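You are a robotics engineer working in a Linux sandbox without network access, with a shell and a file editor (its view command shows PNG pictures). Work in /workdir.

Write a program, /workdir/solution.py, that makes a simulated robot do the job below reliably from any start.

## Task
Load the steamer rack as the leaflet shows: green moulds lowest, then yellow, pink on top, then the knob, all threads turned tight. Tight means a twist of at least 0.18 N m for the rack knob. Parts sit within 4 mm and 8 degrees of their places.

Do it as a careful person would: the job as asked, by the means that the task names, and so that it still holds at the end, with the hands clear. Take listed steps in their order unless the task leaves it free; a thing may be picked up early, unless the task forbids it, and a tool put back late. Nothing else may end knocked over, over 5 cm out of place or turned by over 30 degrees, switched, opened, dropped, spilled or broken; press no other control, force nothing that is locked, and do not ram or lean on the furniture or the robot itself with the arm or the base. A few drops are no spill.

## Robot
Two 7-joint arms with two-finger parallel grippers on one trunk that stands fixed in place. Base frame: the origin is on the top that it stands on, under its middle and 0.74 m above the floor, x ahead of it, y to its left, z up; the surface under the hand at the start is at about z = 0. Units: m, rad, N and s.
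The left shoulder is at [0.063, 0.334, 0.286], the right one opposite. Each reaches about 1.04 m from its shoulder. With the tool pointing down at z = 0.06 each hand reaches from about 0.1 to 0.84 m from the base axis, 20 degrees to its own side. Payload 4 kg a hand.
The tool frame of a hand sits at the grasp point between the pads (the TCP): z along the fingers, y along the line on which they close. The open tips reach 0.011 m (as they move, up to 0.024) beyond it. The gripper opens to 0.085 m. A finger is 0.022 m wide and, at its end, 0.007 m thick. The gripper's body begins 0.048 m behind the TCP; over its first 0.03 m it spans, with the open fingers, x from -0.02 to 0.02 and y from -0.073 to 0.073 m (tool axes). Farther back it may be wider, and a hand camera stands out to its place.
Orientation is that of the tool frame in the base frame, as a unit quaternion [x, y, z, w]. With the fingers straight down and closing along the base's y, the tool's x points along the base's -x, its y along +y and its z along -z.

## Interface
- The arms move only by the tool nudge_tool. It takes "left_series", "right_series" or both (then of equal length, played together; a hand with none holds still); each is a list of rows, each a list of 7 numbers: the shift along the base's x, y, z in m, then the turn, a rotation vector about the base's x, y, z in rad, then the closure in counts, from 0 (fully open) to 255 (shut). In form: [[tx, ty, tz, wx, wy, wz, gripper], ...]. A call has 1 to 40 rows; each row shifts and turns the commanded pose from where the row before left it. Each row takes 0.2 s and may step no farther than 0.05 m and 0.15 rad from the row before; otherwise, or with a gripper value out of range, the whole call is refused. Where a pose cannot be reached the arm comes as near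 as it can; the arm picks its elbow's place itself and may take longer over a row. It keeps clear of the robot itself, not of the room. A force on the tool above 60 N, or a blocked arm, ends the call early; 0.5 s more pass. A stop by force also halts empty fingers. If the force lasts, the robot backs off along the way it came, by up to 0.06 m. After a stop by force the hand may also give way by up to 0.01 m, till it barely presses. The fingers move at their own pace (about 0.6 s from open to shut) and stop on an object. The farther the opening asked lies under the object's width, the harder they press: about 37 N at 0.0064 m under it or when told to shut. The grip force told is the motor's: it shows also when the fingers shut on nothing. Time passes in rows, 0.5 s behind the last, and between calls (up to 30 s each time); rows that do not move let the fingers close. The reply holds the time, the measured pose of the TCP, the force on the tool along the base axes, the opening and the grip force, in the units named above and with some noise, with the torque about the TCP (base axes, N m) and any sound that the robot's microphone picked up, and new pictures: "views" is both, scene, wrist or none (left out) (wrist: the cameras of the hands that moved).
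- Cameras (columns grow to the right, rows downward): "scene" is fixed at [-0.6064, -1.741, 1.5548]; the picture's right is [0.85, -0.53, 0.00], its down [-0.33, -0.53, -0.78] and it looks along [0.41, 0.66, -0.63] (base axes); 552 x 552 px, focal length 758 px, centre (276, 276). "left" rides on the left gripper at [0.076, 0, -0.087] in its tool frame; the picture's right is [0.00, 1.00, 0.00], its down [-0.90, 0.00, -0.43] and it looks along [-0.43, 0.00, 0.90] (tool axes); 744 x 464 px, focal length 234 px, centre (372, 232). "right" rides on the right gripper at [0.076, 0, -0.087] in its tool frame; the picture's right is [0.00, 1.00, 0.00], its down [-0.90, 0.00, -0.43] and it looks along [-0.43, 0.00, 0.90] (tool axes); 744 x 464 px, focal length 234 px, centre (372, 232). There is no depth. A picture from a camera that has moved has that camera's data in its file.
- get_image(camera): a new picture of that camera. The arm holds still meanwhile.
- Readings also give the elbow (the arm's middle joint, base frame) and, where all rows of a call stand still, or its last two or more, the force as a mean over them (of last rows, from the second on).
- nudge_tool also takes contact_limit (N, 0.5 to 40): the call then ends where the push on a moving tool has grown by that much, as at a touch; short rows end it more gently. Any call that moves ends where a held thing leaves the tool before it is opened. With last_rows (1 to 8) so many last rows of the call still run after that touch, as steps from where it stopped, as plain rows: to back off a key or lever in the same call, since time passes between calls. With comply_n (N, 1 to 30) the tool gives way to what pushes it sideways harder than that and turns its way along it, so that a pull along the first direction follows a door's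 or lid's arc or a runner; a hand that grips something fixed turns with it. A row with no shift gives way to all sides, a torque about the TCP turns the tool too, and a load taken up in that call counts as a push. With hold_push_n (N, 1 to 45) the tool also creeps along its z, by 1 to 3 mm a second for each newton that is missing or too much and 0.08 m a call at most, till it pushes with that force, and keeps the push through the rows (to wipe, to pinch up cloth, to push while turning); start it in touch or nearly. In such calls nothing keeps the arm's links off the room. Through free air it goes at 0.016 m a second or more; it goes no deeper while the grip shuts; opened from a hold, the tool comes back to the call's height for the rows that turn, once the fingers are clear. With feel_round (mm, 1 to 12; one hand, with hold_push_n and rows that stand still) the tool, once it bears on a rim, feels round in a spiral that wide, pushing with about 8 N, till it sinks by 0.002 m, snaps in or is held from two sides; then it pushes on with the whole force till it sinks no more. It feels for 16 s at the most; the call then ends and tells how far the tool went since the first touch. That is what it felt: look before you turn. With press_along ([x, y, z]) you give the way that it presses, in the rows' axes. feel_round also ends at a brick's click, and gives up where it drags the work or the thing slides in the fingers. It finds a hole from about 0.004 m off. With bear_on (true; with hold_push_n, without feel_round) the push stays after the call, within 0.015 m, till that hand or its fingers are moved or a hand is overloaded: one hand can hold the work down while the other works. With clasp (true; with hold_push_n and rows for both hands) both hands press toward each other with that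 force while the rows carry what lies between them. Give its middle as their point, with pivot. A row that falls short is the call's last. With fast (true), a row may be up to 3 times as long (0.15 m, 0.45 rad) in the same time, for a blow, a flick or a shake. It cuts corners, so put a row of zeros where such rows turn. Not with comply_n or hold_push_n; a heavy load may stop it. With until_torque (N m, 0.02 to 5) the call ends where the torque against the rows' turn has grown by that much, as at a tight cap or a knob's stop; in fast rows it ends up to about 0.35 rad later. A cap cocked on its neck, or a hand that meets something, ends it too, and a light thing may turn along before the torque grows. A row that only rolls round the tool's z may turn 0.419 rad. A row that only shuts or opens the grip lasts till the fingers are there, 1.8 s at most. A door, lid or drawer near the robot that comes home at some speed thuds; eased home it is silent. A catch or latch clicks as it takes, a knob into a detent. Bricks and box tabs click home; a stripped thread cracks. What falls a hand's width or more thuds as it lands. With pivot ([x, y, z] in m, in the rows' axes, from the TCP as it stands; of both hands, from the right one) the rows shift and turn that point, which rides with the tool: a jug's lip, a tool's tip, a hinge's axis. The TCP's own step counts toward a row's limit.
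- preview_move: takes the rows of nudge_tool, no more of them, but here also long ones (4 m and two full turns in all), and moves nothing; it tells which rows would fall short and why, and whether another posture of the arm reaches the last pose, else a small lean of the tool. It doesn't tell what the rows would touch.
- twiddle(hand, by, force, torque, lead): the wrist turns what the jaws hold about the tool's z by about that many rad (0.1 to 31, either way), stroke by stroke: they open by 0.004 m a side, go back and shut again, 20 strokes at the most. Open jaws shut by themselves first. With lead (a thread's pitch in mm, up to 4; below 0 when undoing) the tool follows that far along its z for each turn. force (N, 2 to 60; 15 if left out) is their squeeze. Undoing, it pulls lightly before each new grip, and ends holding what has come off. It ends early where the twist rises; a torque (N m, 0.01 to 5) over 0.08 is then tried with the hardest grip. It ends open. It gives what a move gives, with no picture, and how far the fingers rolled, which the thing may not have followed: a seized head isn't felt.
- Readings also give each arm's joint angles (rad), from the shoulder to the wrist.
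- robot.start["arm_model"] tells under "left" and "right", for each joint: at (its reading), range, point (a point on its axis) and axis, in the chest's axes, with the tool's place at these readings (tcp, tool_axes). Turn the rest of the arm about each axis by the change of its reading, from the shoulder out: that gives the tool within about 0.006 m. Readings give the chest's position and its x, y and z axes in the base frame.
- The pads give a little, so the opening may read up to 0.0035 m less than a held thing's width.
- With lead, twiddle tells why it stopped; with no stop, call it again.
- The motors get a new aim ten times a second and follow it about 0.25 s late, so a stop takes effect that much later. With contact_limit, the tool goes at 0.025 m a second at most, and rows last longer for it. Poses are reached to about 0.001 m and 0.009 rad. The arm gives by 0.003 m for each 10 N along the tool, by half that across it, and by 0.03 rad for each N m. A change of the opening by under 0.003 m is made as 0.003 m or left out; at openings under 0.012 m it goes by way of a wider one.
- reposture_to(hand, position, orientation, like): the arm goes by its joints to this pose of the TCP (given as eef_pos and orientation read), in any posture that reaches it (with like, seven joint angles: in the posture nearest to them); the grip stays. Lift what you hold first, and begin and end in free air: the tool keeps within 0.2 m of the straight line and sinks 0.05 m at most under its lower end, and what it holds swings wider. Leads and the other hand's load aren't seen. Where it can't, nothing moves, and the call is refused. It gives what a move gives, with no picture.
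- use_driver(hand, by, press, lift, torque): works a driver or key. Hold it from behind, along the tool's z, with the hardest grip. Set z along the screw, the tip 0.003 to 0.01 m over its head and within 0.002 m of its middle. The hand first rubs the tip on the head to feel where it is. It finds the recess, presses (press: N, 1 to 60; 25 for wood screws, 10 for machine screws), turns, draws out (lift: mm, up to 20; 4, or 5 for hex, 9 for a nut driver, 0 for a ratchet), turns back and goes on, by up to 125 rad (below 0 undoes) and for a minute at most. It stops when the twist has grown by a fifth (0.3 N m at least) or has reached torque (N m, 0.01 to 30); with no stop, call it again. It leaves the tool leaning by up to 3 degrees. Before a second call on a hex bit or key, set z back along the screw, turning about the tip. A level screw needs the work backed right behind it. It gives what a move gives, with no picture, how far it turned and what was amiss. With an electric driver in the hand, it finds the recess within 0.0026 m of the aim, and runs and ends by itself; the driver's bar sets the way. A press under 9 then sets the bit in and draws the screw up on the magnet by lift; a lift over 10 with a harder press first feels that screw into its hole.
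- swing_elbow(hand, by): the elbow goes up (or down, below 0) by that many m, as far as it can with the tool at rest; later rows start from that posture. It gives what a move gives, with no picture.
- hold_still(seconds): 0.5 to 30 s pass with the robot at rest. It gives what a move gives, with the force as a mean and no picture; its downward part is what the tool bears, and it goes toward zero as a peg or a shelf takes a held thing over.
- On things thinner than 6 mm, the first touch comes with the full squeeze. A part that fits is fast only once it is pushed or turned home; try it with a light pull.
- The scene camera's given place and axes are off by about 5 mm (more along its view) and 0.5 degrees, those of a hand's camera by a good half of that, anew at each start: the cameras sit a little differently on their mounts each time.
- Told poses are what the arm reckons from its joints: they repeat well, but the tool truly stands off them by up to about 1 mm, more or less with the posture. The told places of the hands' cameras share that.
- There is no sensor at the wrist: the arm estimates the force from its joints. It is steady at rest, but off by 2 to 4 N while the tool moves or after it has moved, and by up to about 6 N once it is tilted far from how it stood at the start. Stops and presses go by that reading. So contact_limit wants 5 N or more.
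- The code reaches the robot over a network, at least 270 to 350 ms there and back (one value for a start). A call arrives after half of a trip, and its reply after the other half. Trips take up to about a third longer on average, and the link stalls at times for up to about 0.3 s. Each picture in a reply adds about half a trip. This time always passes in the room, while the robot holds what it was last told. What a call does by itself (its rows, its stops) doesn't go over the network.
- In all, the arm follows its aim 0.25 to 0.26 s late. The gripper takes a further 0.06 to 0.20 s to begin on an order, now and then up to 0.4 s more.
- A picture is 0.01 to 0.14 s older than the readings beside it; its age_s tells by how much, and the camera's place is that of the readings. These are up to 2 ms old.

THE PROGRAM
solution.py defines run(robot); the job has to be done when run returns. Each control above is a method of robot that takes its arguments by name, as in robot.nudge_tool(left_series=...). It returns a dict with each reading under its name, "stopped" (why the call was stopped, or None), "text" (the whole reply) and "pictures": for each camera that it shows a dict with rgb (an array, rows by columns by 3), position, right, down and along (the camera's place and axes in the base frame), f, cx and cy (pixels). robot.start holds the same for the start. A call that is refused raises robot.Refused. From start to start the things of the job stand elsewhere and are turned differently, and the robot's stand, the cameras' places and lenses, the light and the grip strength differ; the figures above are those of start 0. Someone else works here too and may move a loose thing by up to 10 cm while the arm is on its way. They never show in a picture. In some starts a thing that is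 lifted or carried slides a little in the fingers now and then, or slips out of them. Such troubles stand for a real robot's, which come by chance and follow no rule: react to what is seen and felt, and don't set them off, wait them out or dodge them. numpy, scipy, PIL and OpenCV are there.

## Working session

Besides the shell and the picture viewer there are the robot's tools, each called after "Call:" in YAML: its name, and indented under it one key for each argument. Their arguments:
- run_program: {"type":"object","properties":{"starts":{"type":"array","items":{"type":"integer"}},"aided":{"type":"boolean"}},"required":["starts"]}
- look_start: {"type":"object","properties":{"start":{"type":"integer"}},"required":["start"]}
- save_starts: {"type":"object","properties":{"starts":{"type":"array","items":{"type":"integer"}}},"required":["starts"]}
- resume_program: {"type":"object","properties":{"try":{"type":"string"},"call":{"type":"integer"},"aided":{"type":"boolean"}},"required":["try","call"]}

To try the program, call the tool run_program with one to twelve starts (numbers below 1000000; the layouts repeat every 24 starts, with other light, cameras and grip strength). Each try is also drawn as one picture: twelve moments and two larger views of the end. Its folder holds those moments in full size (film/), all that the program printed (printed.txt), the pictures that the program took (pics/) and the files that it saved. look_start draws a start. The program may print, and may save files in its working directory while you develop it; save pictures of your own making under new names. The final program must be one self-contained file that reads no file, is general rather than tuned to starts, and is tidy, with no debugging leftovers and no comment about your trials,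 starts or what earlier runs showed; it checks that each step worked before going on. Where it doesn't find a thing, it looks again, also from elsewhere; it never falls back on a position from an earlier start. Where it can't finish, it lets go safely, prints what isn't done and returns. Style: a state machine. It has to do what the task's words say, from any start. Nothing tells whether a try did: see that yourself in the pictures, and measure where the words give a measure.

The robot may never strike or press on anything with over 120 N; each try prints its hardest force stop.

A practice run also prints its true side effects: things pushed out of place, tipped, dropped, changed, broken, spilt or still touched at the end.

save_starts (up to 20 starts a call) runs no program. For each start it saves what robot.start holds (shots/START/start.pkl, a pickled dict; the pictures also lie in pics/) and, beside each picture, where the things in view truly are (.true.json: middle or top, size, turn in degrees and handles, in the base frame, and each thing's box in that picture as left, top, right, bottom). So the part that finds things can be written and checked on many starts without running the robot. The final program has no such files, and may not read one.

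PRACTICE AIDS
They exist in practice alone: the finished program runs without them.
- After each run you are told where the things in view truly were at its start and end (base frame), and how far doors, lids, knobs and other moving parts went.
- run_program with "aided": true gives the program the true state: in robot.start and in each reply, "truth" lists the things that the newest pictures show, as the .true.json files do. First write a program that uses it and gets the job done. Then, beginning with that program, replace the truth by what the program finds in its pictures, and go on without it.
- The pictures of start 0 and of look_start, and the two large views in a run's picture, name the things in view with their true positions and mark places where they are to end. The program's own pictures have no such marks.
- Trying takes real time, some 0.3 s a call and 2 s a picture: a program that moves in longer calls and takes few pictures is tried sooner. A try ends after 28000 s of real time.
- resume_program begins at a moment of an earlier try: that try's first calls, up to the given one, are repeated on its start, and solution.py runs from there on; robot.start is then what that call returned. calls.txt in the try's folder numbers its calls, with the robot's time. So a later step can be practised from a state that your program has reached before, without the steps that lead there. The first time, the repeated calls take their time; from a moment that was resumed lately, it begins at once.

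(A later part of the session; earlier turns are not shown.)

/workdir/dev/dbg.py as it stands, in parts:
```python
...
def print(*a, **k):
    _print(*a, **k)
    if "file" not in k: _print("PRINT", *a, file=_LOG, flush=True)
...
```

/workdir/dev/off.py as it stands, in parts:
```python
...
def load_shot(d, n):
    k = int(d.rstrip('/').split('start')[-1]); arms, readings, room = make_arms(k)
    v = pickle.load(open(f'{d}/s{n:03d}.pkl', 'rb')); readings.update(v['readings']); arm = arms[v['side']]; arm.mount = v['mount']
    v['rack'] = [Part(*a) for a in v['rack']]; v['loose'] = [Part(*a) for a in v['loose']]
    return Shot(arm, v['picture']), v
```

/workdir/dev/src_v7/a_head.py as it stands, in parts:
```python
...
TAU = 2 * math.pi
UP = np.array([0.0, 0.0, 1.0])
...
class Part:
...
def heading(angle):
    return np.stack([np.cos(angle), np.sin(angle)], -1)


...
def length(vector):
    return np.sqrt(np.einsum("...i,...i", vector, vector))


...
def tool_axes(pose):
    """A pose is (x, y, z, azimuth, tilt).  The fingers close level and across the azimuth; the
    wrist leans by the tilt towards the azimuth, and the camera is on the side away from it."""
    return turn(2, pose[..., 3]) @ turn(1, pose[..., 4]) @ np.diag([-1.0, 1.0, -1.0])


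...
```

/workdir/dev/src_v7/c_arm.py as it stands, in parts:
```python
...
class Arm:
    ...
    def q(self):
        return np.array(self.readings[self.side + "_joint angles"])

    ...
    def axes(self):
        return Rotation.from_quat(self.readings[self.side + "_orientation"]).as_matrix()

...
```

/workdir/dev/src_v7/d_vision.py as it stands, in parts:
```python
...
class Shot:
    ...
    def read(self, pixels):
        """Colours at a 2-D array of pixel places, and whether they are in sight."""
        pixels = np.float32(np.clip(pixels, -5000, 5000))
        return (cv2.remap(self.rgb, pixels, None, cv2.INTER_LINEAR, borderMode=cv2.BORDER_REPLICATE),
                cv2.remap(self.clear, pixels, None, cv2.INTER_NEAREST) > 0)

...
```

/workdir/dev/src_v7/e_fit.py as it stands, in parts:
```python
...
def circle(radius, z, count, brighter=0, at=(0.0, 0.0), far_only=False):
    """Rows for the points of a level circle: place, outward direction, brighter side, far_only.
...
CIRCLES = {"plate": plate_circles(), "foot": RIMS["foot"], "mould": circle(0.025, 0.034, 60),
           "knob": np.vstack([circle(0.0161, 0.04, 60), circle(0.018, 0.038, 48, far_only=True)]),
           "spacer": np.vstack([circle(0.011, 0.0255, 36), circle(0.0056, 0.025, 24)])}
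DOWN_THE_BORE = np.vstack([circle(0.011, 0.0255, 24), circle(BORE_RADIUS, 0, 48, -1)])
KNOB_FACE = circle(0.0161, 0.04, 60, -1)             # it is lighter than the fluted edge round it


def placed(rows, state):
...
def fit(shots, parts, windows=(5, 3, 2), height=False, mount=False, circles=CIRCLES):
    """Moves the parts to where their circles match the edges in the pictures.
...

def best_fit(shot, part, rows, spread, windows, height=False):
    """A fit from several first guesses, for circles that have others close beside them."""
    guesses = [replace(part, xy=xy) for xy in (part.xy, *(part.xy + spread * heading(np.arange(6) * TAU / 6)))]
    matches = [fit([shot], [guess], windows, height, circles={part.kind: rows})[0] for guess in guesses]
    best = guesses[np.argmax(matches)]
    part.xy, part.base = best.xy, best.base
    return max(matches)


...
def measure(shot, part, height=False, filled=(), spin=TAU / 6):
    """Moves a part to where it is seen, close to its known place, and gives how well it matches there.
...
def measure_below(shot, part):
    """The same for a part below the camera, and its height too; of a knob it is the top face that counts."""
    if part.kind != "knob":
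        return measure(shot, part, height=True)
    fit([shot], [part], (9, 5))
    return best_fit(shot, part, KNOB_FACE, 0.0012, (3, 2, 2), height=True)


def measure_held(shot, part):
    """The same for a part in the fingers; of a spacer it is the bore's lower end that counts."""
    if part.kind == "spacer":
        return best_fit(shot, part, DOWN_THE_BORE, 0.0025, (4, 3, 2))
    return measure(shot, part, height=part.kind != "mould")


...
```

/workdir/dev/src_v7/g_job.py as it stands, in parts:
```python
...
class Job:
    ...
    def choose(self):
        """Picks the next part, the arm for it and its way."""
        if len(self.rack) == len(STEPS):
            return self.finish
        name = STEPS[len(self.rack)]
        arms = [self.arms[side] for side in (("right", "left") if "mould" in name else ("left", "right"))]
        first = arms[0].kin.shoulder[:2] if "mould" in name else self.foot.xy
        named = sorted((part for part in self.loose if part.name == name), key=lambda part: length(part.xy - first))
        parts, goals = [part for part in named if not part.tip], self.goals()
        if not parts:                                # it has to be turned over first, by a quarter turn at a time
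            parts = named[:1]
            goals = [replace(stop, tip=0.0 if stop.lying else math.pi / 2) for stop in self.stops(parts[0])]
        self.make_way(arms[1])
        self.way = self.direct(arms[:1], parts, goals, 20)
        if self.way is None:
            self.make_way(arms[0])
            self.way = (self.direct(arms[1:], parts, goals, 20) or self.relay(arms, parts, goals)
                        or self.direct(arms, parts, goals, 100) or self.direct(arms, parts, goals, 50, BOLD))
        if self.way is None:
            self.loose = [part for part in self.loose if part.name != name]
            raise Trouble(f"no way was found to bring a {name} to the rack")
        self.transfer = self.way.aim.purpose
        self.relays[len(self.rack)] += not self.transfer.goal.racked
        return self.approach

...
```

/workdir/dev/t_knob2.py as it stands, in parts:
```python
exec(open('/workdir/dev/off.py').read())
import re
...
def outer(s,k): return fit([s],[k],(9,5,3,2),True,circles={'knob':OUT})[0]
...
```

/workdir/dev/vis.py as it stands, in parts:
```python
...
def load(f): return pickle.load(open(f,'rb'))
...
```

View /workdir/pics/z.png

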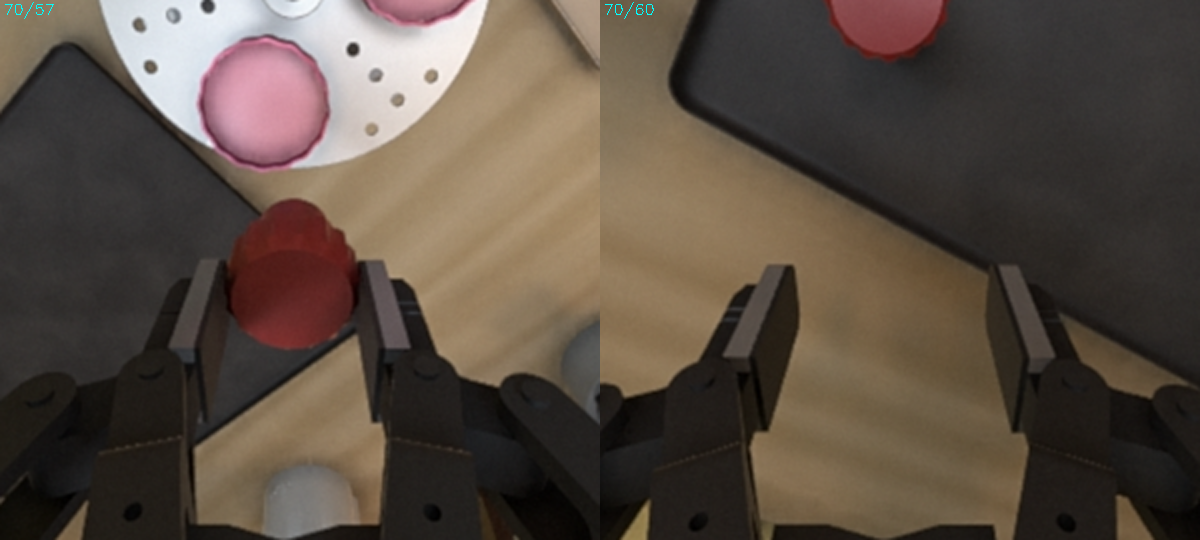

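```bash
cd /workdir; export OMP_NUM_THREADS=1; cat > dev/t_heldknob.py <<'EOF'
exec(open('/workdir/dev/off.py').read())
def multi(shot, part, rows, offs, windows):
    guesses=[replace(part, base=part.base+o) for o in offs]
    m=[fit([shot],[g],windows,True,circles={'knob':rows})[0] for g in guesses]
    b=guesses[int(np.argmax(m))]; return b, max(m)
for d in sorted(glob.glob('/workdir/runs/0[23][4-9]_*')):
    for f in sorted(glob.glob(d+'/s*.pkl'))[-14:]:
        n=int(f[-7:-4]); v=pickle.load(open(f,'rb'))
        if v.get('state')!='align' or v['move']['part'][0]!='knob' or not v['truth']: continue
        shot,v=load_shot(d,n); part=Part(*v['move']['part']); pick=v['move']['pick']; hold=(np.r_[part.xy,part.base]-pick[:3])@tool_axes(pick); p=shot.arm.position+shot.arm.axes@hold
        t=[t for t in v['truth'] if t['name'].endswith('knob') and t['centre'][2]>.17]
        if not t: continue
        # truth offset of the frame from the plate
        tp=[q for q in v['truth'] if q['name'].endswith('foot')]
        T=np.array(t[0]['centre'])-(0,0,.02)
        h0=replace(part,xy=p[:2],base=p[2]); out=f"{d[-11:]}/{n} tilt {t[0]['tilt']} none {((np.r_[h0.xy,h0.base]-T)*1000).round(1)}"
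        h=replace(h0); m=measure(shot,h,height=True); out+=f" cur {((np.r_[h.xy,h.base]-T)*1000).round(1)} {m:.2f}"
        h,m=multi(shot,h0,CIRCLES['knob'],(0,-.003,-.006,-.009),(7,5,3,2)); out+=f" multi {((np.r_[h.xy,h.base]-T)*1000).round(1)} {m:.2f}"
        h,m=multi(shot,h0,CIRCLES['knob'],(0,-.002,-.004,-.006,-.008),(4,3,2)); out+=f" multi2 {((np.r_[h.xy,h.base]-T)*1000).round(1)} {m:.2f}"
        print(out)
EOF
python3 dev/t_heldknob.py
```

```text
024_start25/50 tilt 0 none [-0.4  0.4  0.6] cur [ 0.9  0.9 -0.1] 0.64 multi [1.1 0.9 0.1] 0.62 multi2 [1.2 0.9 0.1] 0.62
024_start26/61 tilt 0 none [ 0.1 -0.3 -0.2] cur [ 0.5 -0.1 -0.3] 0.75 multi [ 0.6 -0.  -0.1] 0.79 multi2 [ 0.6 -0.  -0.2] 0.77
024_start28/53 tilt 0 none [-0.  -0.5  0. ] cur [-1.6  1.1 -0.7] 0.84 multi [-1.6  1.1 -0.7] 0.87 multi2 [-1.6  1.1 -0.7] 0.86
024_start29/50 tilt 0 none [ 0.6 -1.   0.6] cur [ 1.1 -0.3  0.2] 0.64 multi [ 1.  -0.3  0.1] 0.67 multi2 [ 1.  -0.3  0.1] 0.72
024_start38/54 tilt 0 none [-1.1 -0.3 -0.5] cur [-0.8 -1.1 -0.9] 0.77 multi [-0.9 -1.1 -0.9] 0.81 multi2 [-0.9 -1.1 -0.9] 0.86
024_start41/50 tilt 0 none [ 0.7 -1.  -1.1] cur [ 2.  -1.6 -1. ] 0.80 multi [ 2.  -1.5 -0.9] 0.80 multi2 [ 2.  -1.6 -1. ] 0.81
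024_start42/53 tilt 0 none [-0.1 -0.1 -0.5] cur [-2.   0.8 -1. ] 0.80 multi [-2.   0.7 -0.9] 0.80 multi2 [-2.1  0.8 -1. ] 0.80
024_start44/52 tilt 0 none [ 1.2  1.3 -0.5] cur [-0.1  0.1 -0.5] 0.56 multi [-0.1  0.2 -0.5] 0.57 multi2 [-0.   0.2 -0.4] 0.56
024_start45/52 tilt 0 none [ 0.4 -0.6  1.3] cur [-0.2 -0.6 -0.8] 0.71 multi [-0.5 -0.5 -1.2] 0.74 multi2 [-0.5 -0.5 -1.3] 0.74
024_start47/50 tilt 0 none [ 0.6 -0.4 -0.3] cur [ 2.1 -0.6  0.2] 0.70 multi [ 2.1 -0.6  0.2] 0.70 multi2 [ 2.1 -0.6  0.1] 0.71
029_start51/54 tilt 0 none [1.4 0.7 0.3] cur [ 0.6  1.2 -0.7] 0.71 multi [ 0.6  1.3 -0.8] 0.75 multi2 [ 0.6  1.3 -0.8] 0.79
029_start53/50 tilt 0 none [ 1.6 -1.8  0.2] cur [-0.7 -0.5 -0.5] 0.74 multi [-0.8 -0.4 -0.6] 0.75 multi2 [-0.9 -0.4 -0.7] 0.74
029_start56/50 tilt 0 none [-0.4  0.2  1.6] cur [-0.8  0.1 -0.8] 0.62 multi [-0.7  0.  -0.7] 0.64 multi2 [-0.7 -0.  -0.7] 0.64
029_start57/52 tilt 0 none [-0.4 -0.4  0.1] cur [ 0.5 -0.7 -0.4] 0.69 multi [ 0.4 -0.7 -0.3] 0.74 multi2 [ 0.5 -0.7 -0.3] 0.71
029_start59/52 tilt 0 none [-0.7  0.  -0.7] cur [ 0.3  0.3 -0.5] 0.72 multi [ 0.3  0.4 -0.5] 0.76 multi2 [ 0.3  0.3 -0.4] 0.76
029_start61/55 tilt 0 none [-0.3  0.  -0.1] cur [-0.1  0.7 -1.4] 0.81 multi [-0.2  0.7 -1.4] 0.82 multi2 [-0.1  0.7 -1.4] 0.83
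029_start63/53 tilt 0 none [-0.5 -0.5  6.4] cur [-1.2  1.1 -0.6] 0.73 multi [-1.2  1.1 -0.5] 0.72 multi2 [-1.2  1.1 -0.6] 0.73
029_start64/52 tilt 0 none [ 0.   0.3 -0.3] cur [ 1.4  0.4 -0.4] 0.41 multi [ 1.4  0.4 -0.3] 0.46 multi2 [ 1.2  0.4 -0.5] 0.45
029_start66/51 tilt 2 none [-0.2  1.  -0.2] cur [-1.3  1.8 -1.1] 0.62 multi [-0.9  1.7 -0.7] 0.68 multi2 [-0.9  1.7 -0.7] 0.71
029_start67/52 tilt 0 none [-0.1 -0.2 -0.7] cur [-0.1  1.7 -0.9] 0.76 multi [-0.   1.7 -0.8] 0.74 multi2 [-0.1  1.7 -0.9] 0.71
/034_start7/126 tilt 1 none [-0.5 -2.8  0.7] cur [-0.5  0.5  0.4] 0.81 multi [-0.5  0.5  0.4] 0.84 multi2 [-0.5  0.4  0.4] 0.88
/035_start1/61 tilt 0 none [-0.2 -1.   0.1] cur [-1.  -0.9  0.1] 0.70 multi [-1.1 -0.8  0. ] 0.70 multi2 [-1.1 -0.3 -0.5] 0.71
036_start30/77 tilt 1 none [ 0.8 -0.3  0. ] cur [-0.8 -0.6 -0.5] 0.64 multi [-0.7 -0.8 -0.3] 0.58 multi2 [-0.8 -0.6 -0.5] 0.62
036_start54/53 tilt 0 none [-0.6  3.6  0.7] cur [-1.1  1.3 -1.2] 0.79 multi [-1.1  1.4 -1.1] 0.83 multi2 [-1.1  1.4 -1.1] 0.80
036_start78/59 tilt 0 none [-0.1  0.6 -0.7] cur [-0.5 -0.2 -1. ] 0.87 multi [-0.4 -0.2 -1. ] 0.87 multi2 [-0.5 -0.2 -1. ] 0.88
037_start72/54 tilt 1 none [-0.6 -0.2  0.9] cur [-1.6  1.  -0.6] 0.64 multi [-1.6  1.  -0.6] 0.64 multi2 [-1.7  1.3 -1. ] 0.67
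037_start73/53 tilt 0 none [-0.5 -0.5  1.2] cur [-1.7  0.5 -0.7] 0.59 multi [-1.7  0.4 -0.5] 0.69 multi2 [-1.7  0.4 -0.5] 0.66
037_start74/55 tilt 0 none [-0.6  0.9 -1.2] cur [-0.2 -0.3 -0.8] 0.77 multi [-0.2 -0.3 -0.9] 0.82 multi2 [-0.1 -0.3 -0.8] 0.77
037_start76/54 tilt 0 none [ 1.2 -0.8  0.9] cur [ 0.8 -0.6 -0.2] 0.74 multi [ 0.9 -0.6 -0.3] 0.77 multi2 [ 0.8 -0.6 -0.3] 0.77
037_start79/56 tilt 0 none [-1.8 -0.5 -0.7] cur [-1.7  0.6 -1.6] 0.64 multi [-1.7  0.6 -1.6] 0.65 multi2 [-1.6  0.6 -1.5] 0.67
037_start82/52 tilt 0 none [ 1.  -0.8  0.1] cur [-0.3  0.3 -1.4] 0.61 multi [-0.2  0.2 -1.3] 0.68 multi2 [-0.1  0.1 -1.1] 0.68
037_start84/51 tilt 0 none [ 0.3 -0.5 -1.9] cur [ 0.5 -0.7 -0.1] 0.80 multi [ 0.5 -0.7 -0.1] 0.81 multi2 [ 0.5 -0.7 -0.2] 0.84
037_start86/51 tilt 0 none [-1.  -0.7  0.3] cur [-0.8 -1.9  0.1] 0.74 multi [-0.8 -1.9  0. ] 0.78 multi2 [-0.8 -1.9  0.1] 0.79
037_start89/55 tilt 0 none [ 0.5 -1.9  0.1] cur [ 0.7 -1.7 -0.7] 0.73 multi [ 0.8 -1.6 -0.7] 0.79 multi2 [ 0.7 -1.7 -0.8] 0.76
037_start92/52 tilt 0 none [-1.   0.2  0.5] cur [-1.   0.2  0.5] 0.00 multi [-1.   0.2  0.5] 0.00 multi2 [-1.   0.2  0.5] 0.00
037_start95/52 tilt 0 none [-0.1  0.4 -0.5] cur [-0.8  0.5 -0.8] 0.83 multi [-0.7  0.5 -0.7] 0.77 multi2 [-0.8  0.5 -0.7] 0.87
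038_start70/57 tilt 0 none [-2.3  1.5  3.2] cur [-0.3 -4.9  7.4] 0.32 multi [-2.2  0.2 -0.2] 0.60 multi2 [-2.3  0.5 -0.5] 0.62
038_start70/61 tilt 0 none [ 1.2 -0.4  0. ] cur [-1.  -0.3 -0.2] 0.82 multi [-1.  -0.4 -0.1] 0.78 multi2 [-1.  -0.4 -0.2] 0.77
```

```bash
cd /workdir; export OMP_NUM_THREADS=1; python3 - <<'EOF'
import re
p='src/e_fit.py'; s=open(p).read()
s=s.replace('''def best_fit(shot, part, rows, spread, windows, height=False):
    """A fit from several first guesses, for circles that have others close beside them."""
    guesses = [replace(part, xy=xy) for xy in (part.xy, *(part.xy + spread * heading(np.arange(6) * TAU / 6)))]
''','''def best_fit(shot, part, rows, shifts, windows, height=False):
    """A fit from several first guesses, for circles that have others close beside them."""
    guesses = [replace(part, xy=part.xy + shift[:2], base=part.base + shift[2]) for shift in (np.zeros(3), *shifts)]
''')
s=s.replace('''KNOB_FACE = circle(0.0161, 0.04, 60, -1)             # it is lighter than the fluted edge round it
''','''KNOB_FACE = circle(0.0161, 0.04, 60, -1)             # it is lighter than the fluted edge round it
SIDEWAYS = circle(1, 0, 6)[:, :3]
''')
s=s.replace("KNOB_FACE, 0.0012, (3","KNOB_FACE, 0.0012 * SIDEWAYS, (3")
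s=s.replace('''    """The same for a part in the fingers; of a spacer it is the bore's lower end that counts."""
    if part.kind == "spacer":
        return best_fit(shot, part, DOWN_THE_BORE, 0.0025, (4, 3, 2))
    return measure(shot, part, height=part.kind != "mould")
''','''    """The same for a part in the fingers, which may have slid down; of a spacer it is the bore's lower end that counts."""
    if part.kind == "spacer":
        return best_fit(shot, part, DOWN_THE_BORE, 0.0025 * SIDEWAYS, (4, 3, 2))
    if part.kind == "knob":
        return best_fit(shot, part, CIRCLES["knob"], np.outer((-0.002, -0.004, -0.006, -0.008), UP), (4, 3, 2), height=True)
    return measure(shot, part, height=part.kind == "plate")
''')
open(p,'w').write(s)
EOF
cat > dev/t_spacer.py <<'EOF'
exec(open('/workdir/dev/off.py').read())
rng=np.random.default_rng(0); res=[]
def alt(shot,part):
    fit([shot],[part],(9,5)); return fit([shot],[part],(5,3,2),True)[0]
def alt2(shot,part):
    fit([shot],[part],(9,5)); return best_fit(shot,part,CIRCLES[part.kind],0.003*SIDEWAYS,(4,3,2),height=True)
kind=sys.argv[1]
for d in sorted(glob.glob('/workdir/runs/03[6-9]_*')):
    for f in sorted(glob.glob(d+'/s*.pkl')):
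        n=int(f[-7:-4]); v=pickle.load(open(f,'rb'))
        if v.get('state')!='approach' or v['move']['part'][0]!=kind or not v['truth']: continue
        shot,v=load_shot(d,n); part=Part(*v['move']['part'])
        t=[t for t in v['truth'] if t['name'].endswith(kind) and length(part.xy-t['centre'][:2])<.01 and not t['tilt']]
        if not t: continue
        T=np.array(t[0]['centre'][:2]); ref=replace(part,xy=T); alt2(shot,ref)
        for k in range(4):
            off=heading(rng.uniform(0,TAU))*(0.003+0.001*k); row=[]
            for fn in (measure_below,alt,alt2):
                g=replace(part,xy=ref.xy+off); m=fn(shot,g); row.append((m>=.4)*(1 if length(g.xy-ref.xy)<.0012 else -1))
            res.append(row)
res=np.array(res).reshape(-1,4,3); print(len(res)); print('good',(res==1).mean(0)); print('wrong',(res==-1).mean(0))
EOF
time python3 dev/t_spacer.py spacer
```

```text
36
good [[0.972 1.    1.   ]
 [1.    1.    1.   ]
 [0.861 0.833 1.   ]
 [0.306 0.167 1.   ]]
wrong [[0. 0. 0.]
 [0. 0. 0.]
 [0. 0. 0.]
 [0. 0. 0.]]
real	0m35.697s
user	0m33.888s
sys	0m0.758s
```

```bash
cd /workdir; export OMP_NUM_THREADS=1; python3 - <<'EOF'
p='src/e_fit.py'; s=open(p).read()
s=s.replace('''    if part.kind != "knob":
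        return measure(shot, part, height=True)
    fit([shot], [part], (9, 5))
    return best_fit(shot, part, KNOB_FACE, 0.0012 * SIDEWAYS, (3, 2, 2), height=True)
''','''    if part.kind in ("plate", "mould"):
        return measure(shot, part, height=True)
    fit([shot], [part], (9, 5))
    if part.kind == "knob":
        return best_fit(shot, part, KNOB_FACE, 0.0012 * SIDEWAYS, (3, 2, 2), height=True)
    return best_fit(shot, part, CIRCLES["spacer"], 0.003 * SIDEWAYS, (4, 3, 2), height=True)
''')
open(p,'w').write(s)
EOF
(time python3 dev/t_spacer.py mould) 2>&1 & python3 dev/t_spacer.py knob > /tmp/k.txt; wait; cat /tmp/k.txt
```

```text
161
good [[1.    1.    0.994]
 [1.    1.    1.   ]
 [1.    1.    1.   ]
 [0.988 1.    1.   ]]
wrong [[0.    0.    0.006]
 [0.    0.    0.   ]
 [0.    0.    0.   ]
 [0.    0.    0.   ]]

real	2m26.824s
user	2m25.048s
sys	0m0.662s
22
good [[1.    0.636 1.   ]
 [1.    0.864 1.   ]
 [1.    0.682 1.   ]
 [1.    0.773 1.   ]]
wrong [[0.    0.045 0.   ]
 [0.    0.    0.   ]
 [0.    0.045 0.   ]
 [0.    0.    0.   ]]
```

```bash
cd /workdir; cat src/*.py dev/dbg.py > solution.py
```

```text
(no output)
```

Call:
run_program:
  starts: [200,201,202,203,204,205,206,207,208,209,210,211]
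  aided: true

```text
start 200: the program ran to its end; ended at 1050 s after 424 calls; force stops 0; side effects: none; picture: runs/039_start200/film.png
truly, at the start (base frame, m): steamer rack foot middle [0.404, -0.005, 0.081], turned 57.0 degrees; steamer plate middle [0.292, 0.364, 0.014], turned -88.0 degrees; green cake mould middle [0.358, -0.24, 0.021], turned -90.0 degrees; green cake mould middle [0.27, -0.159, 0.021], turned 7.0 degrees; green cake mould middle [0.436, -0.318, 0.021], turned -90.0 degrees; rack spacer middle [0.403, 0.537, 0.013], turned 153.0 degrees; steamer plate middle [0.299, 0.2, 0.014], turned -88.0 degrees; yellow cake mould middle [0.157, -0.282, 0.017], turned 107.0 degrees; yellow cake mould middle [0.358, -0.162, 0.021], turned -90.0 degrees; yellow cake mould middle [0.436, -0.24, 0.021], turned -90.0 degrees; rack spacer middle [0.49, 0.431, 0.017], turned 145.0 degrees; steamer plate middle [0.436, 0.287, 0.014], turned -88.0 degrees; pink cake mould middle [0.28, -0.24, 0.021], turned -90.0 degrees; pink cake mould middle [0.358, -0.318, 0.021], turned -90.0 degrees; pink cake mould middle [0.436, -0.162, 0.021], turned -90.0 degrees; rack knob middle [0.455, 0.168, 0.024], turned -88.0 degrees
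truly, at the end (base frame, m): steamer rack foot middle [0.404, -0.005, 0.081], turned 56.0 degrees; steamer plate middle [0.404, -0.005, 0.136], turned 6.0 degrees; green cake mould middle [0.382, 0.035, 0.036], turned 7.0 degrees; steamer plate middle [0.404, -0.006, 0.044], turned -90.0 degrees; yellow cake mould middle [0.382, 0.036, 0.082], turned 163.0 degrees; steamer plate middle [0.404, -0.005, 0.09], turned -92.0 degrees; pink cake mould middle [0.399, 0.04, 0.128], turned -102.0 degrees; pink cake mould middle [0.367, -0.032, 0.128], turned -44.0 degrees; pink cake mould middle [0.446, -0.023, 0.128], turned -79.0 degrees; rack knob middle [0.404, -0.005, 0.166], turned -125.0 degrees; rack tray middle [0.366, 0.284, 0.007], turned -88.0 degrees; red tea towel middle [0.347, -0.475, 0.018], its own corners [[0.403, -0.417, 0.001], [0.441, -0.461, 0.001], [0.25, -0.561, 0.001], [0.279, -0.359, 0.01]], 24% lying open
approach: the right elbow did not swing: it fell short
approach: the right elbow did not swing: it fell short
approach: the spacer is not where it was
The rack is loaded and its knob is tight.

start 201: the program ran to its end; ended at 980 s after 387 calls; force stops 0; side effects: none; picture: runs/039_start201/film.png
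truly, at the start (base frame, m): steamer rack foot middle [0.377, -0.216, 0.081], turned 87.0 degrees; steamer plate middle [0.268, 0.164, 0.014], turned -83.0 degrees; green cake mould middle [0.358, -0.44, 0.021], turned -90.0 degrees; green cake mould middle [0.28, -0.362, 0.021], turned -90.0 degrees; green cake mould middle [0.436, -0.518, 0.021], turned -90.0 degrees; rack spacer middle [0.439, 0.256, 0.017], turned -174.0 degrees; steamer plate middle [0.289, 0.001, 0.014], turned -83.0 degrees; yellow cake mould middle [0.28, -0.518, 0.021], turned -90.0 degrees; yellow cake mould middle [0.358, -0.362, 0.021], turned -90.0 degrees; yellow cake mould middle [0.436, -0.44, 0.021], turned -90.0 degrees; rack spacer middle [0.466, 0.215, 0.017], turned -127.0 degrees; steamer plate middle [0.418, 0.101, 0.014], turned -83.0 degrees; pink cake mould middle [0.195, -0.498, 0.017], turned -141.0 degrees; pink cake mould middle [0.358, -0.518, 0.021], turned -90.0 degrees; pink cake mould middle [0.436, -0.362, 0.021], turned -90.0 degrees; rack knob middle [0.448, -0.016, 0.024], turned -83.0 degrees
truly, at the end (base frame, m): steamer rack foot middle [0.377, -0.217, 0.081], turned 87.0 degrees; steamer plate middle [0.376, -0.217, 0.136], turned -94.0 degrees; green cake mould middle [0.352, -0.255, 0.036], turned -106.0 degrees; steamer plate middle [0.376, -0.217, 0.044], turned 149.0 degrees; yellow cake mould middle [0.352, -0.255, 0.082], turned -63.0 degrees; steamer plate middle [0.377, -0.217, 0.09], turned -93.0 degrees; pink cake mould middle [0.421, -0.22, 0.128], turned -69.0 degrees; pink cake mould middle [0.357, -0.177, 0.128], turned -49.0 degrees; pink cake mould middle [0.35, -0.255, 0.128], turned -78.0 degrees; rack knob middle [0.377,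 -0.217, 0.166], turned -126.0 degrees; rack tray middle [0.348, 0.092, 0.007], turned -83.0 degrees; red tea towel middle [0.347, -0.675, 0.018], its own corners [[0.403, -0.617, 0.001], [0.44, -0.661, 0.001], [0.25, -0.761, 0.001], [0.279, -0.559, 0.01]], 24% lying open; mould tray middle [0.358, -0.44, 0.007], turned -90.0 degrees
The rack is loaded and its knob is tight.

start 202: the program ran to its end; ended at 965 s after 383 calls; force stops 0; side effects: none; picture: runs/039_start202/film.png
truly, at the start (base frame, m): steamer rack foot middle [0.296, -0.196, 0.081], turned -54.0 degrees; steamer plate middle [0.29, 0.168, 0.014], turned -89.0 degrees; green cake mould middle [0.358, -0.44, 0.021], turned -90.0 degrees; green cake mould middle [0.285, -0.349, 0.021], turned -156.0 degrees; green cake mould middle [0.436, -0.518, 0.021], turned -90.0 degrees; rack spacer middle [0.418, 0.233, 0.017], turned 101.0 degrees; steamer plate middle [0.292, 0.004, 0.014], turned -89.0 degrees; yellow cake mould middle [0.175, -0.413, 0.017], turned -45.0 degrees; yellow cake mould middle [0.358, -0.362, 0.021], turned -90.0 degrees; yellow cake mould middle [0.436, -0.44, 0.021], turned -90.0 degrees; rack spacer middle [0.474, 0.209, 0.017], turned -89.0 degrees; steamer plate middle [0.432, 0.087, 0.014], turned -89.0 degrees; pink cake mould middle [0.259, -0.462, 0.021], turned -3.0 degrees; pink cake mould middle [0.358, -0.518, 0.021], turned -90.0 degrees; pink cake mould middle [0.461, -0.368, 0.021], turned 8.0 degrees; rack knob middle [0.447, -0.057, 0.024], turned -139.0 degrees
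truly, at the end (base frame, m): steamer rack foot middle [0.296, -0.198, 0.081], turned -55.0 degrees; steamer plate middle [0.295, -0.198, 0.136], turned 142.0 degrees; steamer plate middle [0.296, -0.198, 0.044], turned -93.0 degrees; yellow cake mould middle [0.267, -0.236, 0.082], turned 29.0 degrees; steamer plate middle [0.295, -0.198, 0.09], turned 143.0 degrees; pink cake mould middle [0.34, -0.205, 0.128], turned 57.0 degrees; pink cake mould middle [0.267, -0.235, 0.128], turned -32.0 degrees; pink cake mould middle [0.277, -0.156, 0.128], turned 81.0 degrees; rack knob middle [0.296, -0.198, 0.166], turned -176.0 degrees; rack tray middle [0.361, 0.086, 0.007], turned -89.0 degrees; red tea towel middle [0.347, -0.675, 0.018], its own corners [[0.403, -0.617, 0.001], [0.44, -0.661, 0.001], [0.25, -0.761, 0.001], [0.279, -0.559, 0.01]], 24% lying open; mould tray middle [0.358, -0.44, 0.007], turned -90.0 degrees
The rack is loaded and its knob is tight.

start 203: the program ran to its end; ended at 1201 s after 487 calls; force stops 0; side effects: none; picture: runs/039_start203/film.png
truly, at the start (base frame, m): steamer rack foot middle [0.286, -0.156, 0.081], turned -16.0 degrees; steamer plate middle [0.254, 0.215, 0.014], turned -91.0 degrees; green cake mould middle [0.308, -0.39, 0.021], turned -90.0 degrees; green cake mould middle [0.212, -0.293, 0.021], turned 82.0 degrees; green cake mould middle [0.386, -0.468, 0.021], turned -90.0 degrees; rack spacer middle [0.393, 0.332, 0.013], turned 63.0 degrees; steamer plate middle [0.252, 0.051, 0.014], turned -91.0 degrees; yellow cake mould middle [0.23, -0.468, 0.021], turned -90.0 degrees; yellow cake mould middle [0.308, -0.312, 0.021], turned -90.0 degrees; yellow cake mould middle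 [0.386, -0.39, 0.021], turned -90.0 degrees; rack spacer middle [0.372, 0.259, 0.017], turned -95.0 degrees; steamer plate middle [0.394, 0.131, 0.014], turned -91.0 degrees; pink cake mould middle [0.23, -0.39, 0.021], turned -90.0 degrees; pink cake mould middle [0.308, -0.468, 0.021], turned -90.0 degrees; pink cake mould middle [0.386, -0.312, 0.021], turned -90.0 degrees; rack knob middle [0.427, -0.158, 0.02], turned 74.0 degrees
truly, at the end (base frame, m): steamer rack foot middle [0.285, -0.157, 0.081], turned -18.0 degrees; steamer plate middle [0.285, -0.157, 0.136], turned 152.0 degrees; green cake mould middle [0.26, -0.195, 0.036], turned -46.0 degrees; steamer plate middle [0.284, -0.156, 0.044], turned -91.0 degrees; yellow cake mould middle [0.258, -0.195, 0.082], turned -64.0 degrees; steamer plate middle [0.285, -0.157, 0.09], turned 146.0 degrees; pink cake mould middle [0.33, -0.155, 0.128], turned -47.0 degrees; pink cake mould middle [0.26, -0.12, 0.128], turned -33.0 degrees; pink cake mould middle [0.263, -0.197, 0.128], turned -6.0 degrees; rack knob middle [0.285, -0.157, 0.166], turned 124.0 degrees; red tea towel middle [0.297, -0.625, 0.018], its own corners [[0.353, -0.567, 0.001], [0.391, -0.611, 0.001], [0.2, -0.711, 0.001], [0.23, -0.509, 0.01]], 24% lying open; rack tray middle [0.323, 0.132, 0.007], turned -91.0 degrees; mould tray middle [0.308, -0.39, 0.007], turned -90.0 degrees
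align: the rack is not where it was
align: the rack is not where it was
seat: the spacer did not go down to its place: stopped in row 2 (left hand): the force on the tool changed by as much as was asked; the commanded pose now lies on the row's line, as far along as the tool got
looking round: the left arm has no room to go on
The rack is loaded and its knob is tight.

start 204: the program ran to its end; ended at 1099 s after 446 calls; force stops 0; side effects: none; picture: runs/039_start204/film.png
truly, at the start (base frame, m): steamer rack foot middle [0.291, 0.006, 0.081], turned -71.0 degrees; steamer plate middle [0.308, 0.367, 0.014], turned -90.0 degrees; green cake mould middle [0.371, -0.237, 0.021], turned -91.0 degrees; green cake mould middle [0.294, -0.158, 0.021], turned -91.0 degrees; green cake mould middle [0.448, -0.316, 0.021], turned -91.0 degrees; rack spacer middle [0.446, 0.415, 0.017], turned -41.0 degrees; steamer plate middle [0.308, 0.203, 0.014], turned -90.0 degrees; yellow cake mould middle [0.089, -0.232, 0.017], turned -86.0 degrees; yellow cake mould middle [0.372, -0.159, 0.021], turned -91.0 degrees; yellow cake mould middle [0.449, -0.238, 0.021], turned -91.0 degrees; rack spacer middle [0.412, 0.489, 0.013], turned -160.0 degrees; steamer plate middle [0.449, 0.285, 0.014], turned -90.0 degrees; pink cake mould middle [0.184, -0.212, 0.017], turned -117.0 degrees; pink cake mould middle [0.37, -0.315, 0.021], turned -91.0 degrees; pink cake mould middle [0.45, -0.16, 0.021], turned -91.0 degrees; rack knob middle [0.463, 0.165, 0.024], turned -90.0 degrees
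truly, at the end (base frame, m): steamer rack foot middle [0.292, 0.006, 0.081], turned -71.0 degrees; steamer plate middle [0.292, 0.007, 0.136], turned -91.0 degrees; steamer plate middle [0.292, 0.007, 0.044], turned -89.0 degrees; steamer plate middle [0.292, 0.006, 0.09], turned -89.0 degrees; pink cake mould middle [0.337, 0.006, 0.128], turned -121.0 degrees; pink cake mould middle [0.269, 0.047, 0.128], turned -94.0 degrees; pink cake mould middle [0.268, -0.034, 0.128], turned -65.0 degrees; rack knob middle [0.292, 0.006, 0.166], turned -25.0 degrees; rack tray middle [0.378, 0.285, 0.007], turned -90.0 degrees; red tea towel middle [0.347, -0.475, 0.018], its own corners [[0.403, -0.417, 0.001], [0.441, -0.461, 0.001], [0.25, -0.561, 0.001], [0.281, -0.362, 0.01]], 24% lying open
seat: the plate did not go down to its place: stopped in row 2 (left hand): the force on the tool changed by as much as was asked; the commanded pose now lies on the row's line, as far along as the tool got
The rack is loaded and its knob is tight.

start 205: the program ran to its end; ended at 954 s after 387 calls; force stops 0; side effects: none; picture: runs/039_start205/film.png
truly, at the start (base frame, m): steamer rack foot middle [0.419, 0.007, 0.081], turned -179.0 degrees; steamer plate middle [0.274, 0.364, 0.014], turned -90.0 degrees; green cake mould middle [0.358, -0.24, 0.021], turned -90.0 degrees; green cake mould middle [0.28, -0.162, 0.021], turned -90.0 degrees; green cake mould middle [0.436, -0.318, 0.021], turned -90.0 degrees; rack spacer middle [0.39, 0.421, 0.017], turned 119.0 degrees; steamer plate middle [0.273, 0.2, 0.014], turned -90.0 degrees; yellow cake mould middle [0.201, -0.35, 0.017], turned -60.0 degrees; yellow cake mould middle [0.358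, -0.162, 0.021], turned -90.0 degrees; yellow cake mould middle [0.436, -0.24, 0.021], turned -90.0 degrees; rack spacer middle [0.441, 0.521, 0.013], turned -134.0 degrees; steamer plate middle [0.414, 0.281, 0.014], turned -90.0 degrees; pink cake mould middle [0.167, -0.24, 0.017], turned -28.0 degrees; pink cake mould middle [0.358, -0.318, 0.021], turned -90.0 degrees; pink cake mould middle [0.46, -0.138, 0.021], turned 25.0 degrees; rack knob middle [0.418, 0.136, 0.024], turned 27.0 degrees
truly, at the end (base frame, m): steamer rack foot middle [0.419, 0.006, 0.081], turned -179.0 degrees; steamer plate middle [0.42, 0.006, 0.136], turned 152.0 degrees; green cake mould middle [0.399, -0.035, 0.036], turned -93.0 degrees; green cake mould middle [0.466, 0.009, 0.036], turned -90.0 degrees; steamer plate middle [0.42, 0.007, 0.044], turned -87.0 degrees; yellow cake mould middle [0.4, -0.036, 0.082], turned -77.0 degrees; yellow cake mould middle [0.466, 0.009, 0.082], turned -31.0 degrees; steamer plate middle [0.42, 0.006, 0.09], turned -86.0 degrees; pink cake mould middle [0.399, -0.035, 0.128], turned -32.0 degrees; pink cake mould middle [0.396, 0.044, 0.128], turned -48.0 degrees; pink cake mould middle [0.466, 0.008, 0.128], turned 22.0 degrees; rack knob middle [0.419, 0.006, 0.166], turned 18.0 degrees; rack tray middle [0.343, 0.282, 0.007], turned -90.0 degrees; red tea towel middle [0.347, -0.475, 0.018], its own corners [[0.403, -0.417, 0.001], [0.441, -0.461, 0.001], [0.25, -0.561, 0.001], [0.28, -0.359, 0.01]], 24% lying open
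The rack is loaded and its knob is tight.

start 206: the program ran to its end; ended at 985 s after 389 calls; force stops 0; side effects: none; picture: runs/039_start206/film.png
truly, at the start (base frame, m): steamer rack foot middle [0.402, -0.004, 0.081], turned 121.0 degrees; steamer plate middle [0.308, 0.367, 0.014], turned -90.0 degrees; green cake mould middle [0.358, -0.24, 0.021], turned -90.0 degrees; green cake mould middle [0.286, -0.184, 0.021], turned 101.0 degrees; green cake mould middle [0.436, -0.318, 0.021], turned -90.0 degrees; rack spacer middle [0.476, 0.544, 0.013], turned -162.0 degrees; steamer plate middle [0.308, 0.203, 0.014], turned -90.0 degrees; yellow cake mould middle [0.28, -0.318, 0.021], turned -90.0 degrees; yellow cake mould middle [0.358, -0.162, 0.021], turned -90.0 degrees; yellow cake mould middle [0.436, -0.24, 0.021], turned -90.0 degrees; rack spacer middle [0.474, 0.429, 0.017], turned 174.0 degrees; steamer plate middle [0.449, 0.285, 0.014], turned -90.0 degrees; pink cake mould middle [0.163, -0.303, 0.017], turned 176.0 degrees; pink cake mould middle [0.358, -0.318, 0.021], turned -90.0 degrees; pink cake mould middle [0.436, -0.162, 0.021], turned -90.0 degrees; rack knob middle [0.463, 0.165, 0.024], turned -90.0 degrees
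truly, at the end (base frame, m): steamer rack foot middle [0.402, -0.004, 0.081], turned 121.0 degrees; steamer plate middle [0.402, -0.004, 0.136], turned -92.0 degrees; steamer plate middle [0.402, -0.004, 0.044], turned -90.0 degrees; steamer plate middle [0.402, -0.005, 0.09], turned -91.0 degrees; pink cake mould middle [0.381, 0.037, 0.128], turned -110.0 degrees; pink cake mould middle [0.378, -0.042, 0.128], turned -63.0 degrees; pink cake mould middle [0.447, -0.006, 0.128], turned -77.0 degrees; rack knob middle [0.402, -0.004, 0.166], turned -121.0 degrees; rack tray middle [0.378, 0.285, 0.007], turned -90.0 degrees; red tea towel middle [0.347, -0.475, 0.018], its own corners [[0.403, -0.417, 0.001], [0.441, -0.461, 0.001], [0.25, -0.561, 0.001], [0.279, -0.359, 0.01]], 24% lying open
The rack is loaded and its knob is tight.

start 207: the program ran to its end; ended at 1015 s after 426 calls; force stops 0; side effects: none; picture: runs/039_start207/film.png
truly, at the start (base frame, m): steamer rack foot middle [0.307, -0.163, 0.081], turned -91.0 degrees; steamer plate middle [0.258, 0.217, 0.014], turned -90.0 degrees; green cake mould middle [0.322, -0.382, 0.021], turned -90.0 degrees; green cake mould middle [0.219, -0.3, 0.021], turned 98.0 degrees; green cake mould middle [0.399, -0.461, 0.021], turned -90.0 degrees; rack spacer middle [0.392, 0.242, 0.017], turned 87.0 degrees; steamer plate middle [0.258, 0.053, 0.014], turned -90.0 degrees; yellow cake mould middle [0.322, -0.304, 0.021], turned -90.0 degrees; yellow cake mould middle [0.4, -0.383, 0.021], turned -90.0 degrees; steamer plate middle [0.399, 0.135, 0.014], turned -90.0 degrees; pink cake mould middle [0.245, -0.374, 0.021], turned -10.0 degrees; pink cake mould middle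 [0.321, -0.46, 0.021], turned -90.0 degrees; pink cake mould middle [0.4, -0.305, 0.021], turned -90.0 degrees; rack knob middle [0.427, -0.106, 0.02], turned 64.0 degrees; steamer leaflet middle [0.567, -0.523, 0.133], turned -88.0 degrees; red tea towel middle [0.297, -0.625, 0.018], its own corners [[0.353, -0.567, 0.001], [0.39, -0.611, 0.001], [0.2, -0.711, 0.001], [0.23, -0.51, 0.01]], 24% lying open
truly, at the end (base frame, m): steamer rack foot middle [0.309, -0.163, 0.081], turned -92.0 degrees; steamer plate middle [0.308, -0.163, 0.136], turned 145.0 degrees; green cake mould middle [0.287, -0.121, 0.036], turned 104.0 degrees; steamer plate middle [0.309, -0.163, 0.044], turned 149.0 degrees; yellow cake mould middle [0.288, -0.122, 0.082], turned -97.0 degrees; yellow cake mould middle [0.285, -0.201, 0.082], turned 10.0 degrees; steamer plate middle [0.309, -0.163, 0.09], turned 146.0 degrees; pink cake mould middle [0.282, -0.2, 0.128], turned 31.0 degrees; pink cake mould middle [0.353, -0.166, 0.128], turned -32.0 degrees; pink cake mould middle [0.288, -0.122, 0.128], turned -64.0 degrees; rack knob middle [0.309, -0.163, 0.166], turned 86.0 degrees; red tea towel middle [0.297, -0.625, 0.018], its own corners [[0.353, -0.567, 0.001], [0.39, -0.611, 0.001], [0.2, -0.711, 0.001], [0.23, -0.51, 0.01]], 24% lying open; rack tray middle [0.328, 0.135, 0.007], turned -90.0 degrees; mould tray middle [0.322, -0.382, 0.007], turned -90.0 degrees
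The rack is loaded and its knob is tight.

start 208: the program ran to its end; ended at 1014 s after 397 calls; force stops 0; side effects: none; picture: runs/039_start208/film.png
truly, at the start (base frame, m): steamer rack foot middle [0.304, -0.205, 0.081], turned -81.0 degrees; steamer plate middle [0.28, 0.162, 0.014], turned -91.0 degrees; green cake mould middle [0.367, -0.432, 0.021], turned -89.0 degrees; green cake mould middle [0.288, -0.355, 0.021], turned -89.0 degrees; green cake mould middle [0.447, -0.509, 0.021], turned -89.0 degrees; rack spacer middle [0.274, 0.316, 0.013], turned 135.0 degrees; steamer plate middle [0.279, -0.002, 0.014], turned -91.0 degrees; yellow cake mould middle [0.15, -0.426, 0.017], turned 4.0 degrees; yellow cake mould middle [0.366, -0.354, 0.021], turned -89.0 degrees; yellow cake mould middle [0.445, -0.431, 0.021], turned -89.0 degrees; rack spacer middle [0.423, 0.324, 0.013], turned 111.0 degrees; steamer plate middle [0.421, 0.078, 0.014], turned -91.0 degrees; pink cake mould middle [0.155, -0.528, 0.017], turned 86.0 degrees; pink cake mould middle [0.369, -0.51, 0.021], turned -89.0 degrees; pink cake mould middle [0.444, -0.353, 0.021], turned -89.0 degrees; rack knob middle [0.433, -0.042, 0.024], turned -91.0 degrees
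truly, at the end (base frame, m): steamer rack foot middle [0.304, -0.205, 0.081], turned -81.0 degrees; steamer plate middle [0.304, -0.205, 0.136], turned 142.0 degrees; green cake mould middle [0.279, -0.243, 0.036], turned -60.0 degrees; steamer plate middle [0.304, -0.205, 0.044], turned -92.0 degrees; yellow cake mould middle [0.277, -0.244, 0.082], turned -106.0 degrees; steamer plate middle [0.304, -0.206, 0.09], turned 145.0 degrees; pink cake mould middle [0.349, -0.211, 0.128], turned 165.0 degrees; pink cake mould middle [0.275, -0.24, 0.128], turned -33.0 degrees; pink cake mould middle [0.287, -0.163, 0.128], turned -47.0 degrees; rack knob middle [0.304, -0.205, 0.166], turned -131.0 degrees; red tea towel middle [0.347, -0.675, 0.018], its own corners [[0.403, -0.617, 0.001], [0.441, -0.661, 0.001], [0.25, -0.761, 0.001], [0.28, -0.56, 0.01]], 24% lying open; rack tray middle [0.35, 0.079, 0.007], turned -91.0 degrees; mould tray middle [0.367, -0.432, 0.007], turned -89.0 degrees
The rack is loaded and its knob is tight.

start 209: the program ran to its end; ended at 1119 s after 436 calls; force stops 0; side effects: none; picture: runs/039_start209/film.png
truly, at the start (base frame, m): steamer rack foot middle [0.256, 0.0, 0.081], turned -93.0 degrees; steamer plate middle [0.208, 0.367, 0.014], turned -90.0 degrees; green cake mould middle [0.268, -0.237, 0.021], turned -92.0 degrees; green cake mould middle [0.19, -0.137, 0.021], turned 51.0 degrees; green cake mould middle [0.343, -0.318, 0.021], turned -92.0 degrees; rack spacer middle [0.377, 0.531, 0.013], turned -67.0 degrees; steamer plate middle [0.208, 0.203, 0.014], turned -90.0 degrees; yellow cake mould middle [0.186, -0.239, 0.021], turned -55.0 degrees; yellow cake mould middle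 [0.271, -0.159, 0.021], turned -92.0 degrees; yellow cake mould middle [0.346, -0.24, 0.021], turned -92.0 degrees; rack spacer middle [0.385, 0.44, 0.017], turned 137.0 degrees; steamer plate middle [0.349, 0.285, 0.014], turned -90.0 degrees; pink cake mould middle [0.065, -0.235, 0.017], turned -24.0 degrees; pink cake mould middle [0.265, -0.315, 0.021], turned -92.0 degrees; pink cake mould middle [0.371, -0.153, 0.021], turned -67.0 degrees; rack knob middle [0.365, 0.137, 0.024], turned 18.0 degrees
truly, at the end (base frame, m): steamer rack foot middle [0.255, 0.0, 0.081], turned -94.0 degrees; steamer plate middle [0.254, 0.0, 0.136], turned 166.0 degrees; green cake mould middle [0.221, 0.031, 0.036], turned 69.0 degrees; steamer plate middle [0.255, 0.0, 0.044], turned -71.0 degrees; yellow cake mould middle [0.221, 0.03, 0.082], turned -64.0 degrees; steamer plate middle [0.255, -0.001, 0.09], turned -72.0 degrees; pink cake mould middle [0.299, 0.013, 0.128], turned -41.0 degrees; pink cake mould middle [0.244, -0.044, 0.128], turned -37.0 degrees; pink cake mould middle [0.221, 0.031, 0.128], turned -38.0 degrees; rack knob middle [0.255, 0.0, 0.166], turned -39.0 degrees; red tea towel middle [0.247, -0.475, 0.018], its own corners [[0.303, -0.417, 0.001], [0.341, -0.461, 0.001], [0.15, -0.561, 0.001], [0.18, -0.36, 0.01]], 24% lying open; rack tray middle [0.278, 0.285, 0.007], turned -90.0 degrees
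carry: the right hand did not arrive: stopped in row 2 (right hand): the held thing left the tool; the commanded pose is now the measured one
The rack is loaded and its knob is tight.

start 210: the program ran to its end; ended at 988 s after 396 calls; force stops 0; side effects: none; picture: runs/039_start210/film.png
truly, at the start (base frame, m): steamer rack foot middle [0.377, 0.002, 0.081], turned -100.0 degrees; steamer plate middle [0.303, 0.361, 0.014], turned -92.0 degrees; green cake mould middle [0.369, -0.235, 0.021], turned -89.0 degrees; green cake mould middle [0.289, -0.159, 0.021], turned -89.0 degrees; green cake mould middle [0.448, -0.312, 0.021], turned -89.0 degrees; rack spacer middle [0.429, 0.499, 0.013], turned -153.0 degrees; steamer plate middle [0.297, 0.197, 0.014], turned -92.0 degrees; yellow cake mould middle [0.176, -0.251, 0.017], turned 42.0 degrees; yellow cake mould middle [0.367, -0.157, 0.021], turned -89.0 degrees; yellow cake mould middle [0.447, -0.234, 0.021], turned -89.0 degrees; rack spacer middle [0.279, 0.513, 0.013], turned -177.0 degrees; steamer plate middle [0.441, 0.274, 0.014], turned -92.0 degrees; pink cake mould middle [0.291, -0.237, 0.021], turned -89.0 degrees; pink cake mould middle [0.37, -0.313, 0.021], turned -89.0 degrees; pink cake mould middle [0.445, -0.156, 0.021], turned -89.0 degrees; rack knob middle [0.42, 0.164, 0.024], turned -7.0 degrees
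truly, at the end (base frame, m): steamer rack foot middle [0.377, 0.002, 0.081], turned -100.0 degrees; steamer plate middle [0.378, 0.002, 0.136], turned 163.0 degrees; steamer plate middle [0.377, 0.002, 0.044], turned -90.0 degrees; steamer plate middle [0.377, 0.002, 0.09], turned -81.0 degrees; pink cake mould middle [0.422, 0.013, 0.128], turned -59.0 degrees; pink cake mould middle [0.347, 0.036, 0.128], turned -34.0 degrees; pink cake mould middle [0.366, -0.041, 0.131], turned -110.0 degrees; rack knob middle [0.377, 0.002, 0.166], turned -55.0 degrees; rack tray middle [0.37, 0.277, 0.007], turned -92.0 degrees; red tea towel middle [0.347, -0.475, 0.018], its own corners [[0.403, -0.417, 0.001], [0.441, -0.461, 0.001], [0.25, -0.561, 0.001], [0.279, -0.358, 0.01]], 24% lying open
The rack is loaded and its knob is tight.

start 211: the program ran to its end; ended at 1001 s after 410 calls; force stops 0; side effects: none; picture: runs/039_start211/film.png
truly, at the start (base frame, m): steamer rack foot middle [0.405, -0.006, 0.081], turned 176.0 degrees; steamer plate middle [0.308, 0.367, 0.014], turned -90.0 degrees; green cake mould middle [0.358, -0.24, 0.021], turned -90.0 degrees; green cake mould middle [0.28, -0.162, 0.021], turned -90.0 degrees; green cake mould middle [0.436, -0.318, 0.021], turned -90.0 degrees; rack spacer middle [0.456, 0.555, 0.013], turned -176.0 degrees; steamer plate middle [0.308, 0.203, 0.014], turned -90.0 degrees; yellow cake mould middle [0.28, -0.318, 0.021], turned -90.0 degrees; yellow cake mould middle [0.358, -0.162, 0.021], turned -90.0 degrees; yellow cake mould middle [0.436, -0.24, 0.021], turned -90.0 degrees; rack spacer middle [0.492, 0.407, 0.017], turned -90.0 degrees; steamer plate middle [0.449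, 0.285, 0.014], turned -90.0 degrees; pink cake mould middle [0.175, -0.265, 0.017], turned 30.0 degrees; pink cake mould middle [0.358, -0.318, 0.021], turned -90.0 degrees; pink cake mould middle [0.454, -0.147, 0.021], turned -150.0 degrees; rack knob middle [0.443, 0.166, 0.024], turned 100.0 degrees
truly, at the end (base frame, m): steamer rack foot middle [0.405, -0.007, 0.081], turned 176.0 degrees; steamer plate middle [0.405, -0.008, 0.136], turned 148.0 degrees; steamer plate middle [0.406, -0.008, 0.044], turned -90.0 degrees; steamer plate middle [0.405, -0.008, 0.09], turned -92.0 degrees; pink cake mould middle [0.451, -0.01, 0.128], turned -31.0 degrees; pink cake mould middle [0.384, 0.033, 0.128], turned -48.0 degrees; pink cake mould middle [0.381, -0.047, 0.128], turned -138.0 degrees; rack knob middle [0.405, -0.007, 0.166], turned 64.0 degrees; rack tray middle [0.378, 0.285, 0.007], turned -90.0 degrees; red tea towel middle [0.347, -0.475, 0.018], its own corners [[0.403, -0.417, 0.001], [0.441, -0.461, 0.001], [0.25, -0.561, 0.001], [0.279, -0.359, 0.01]], 24% lying open
grasp: the pink mould is not in the fingers
The rack is loaded and its knob is tight.
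```

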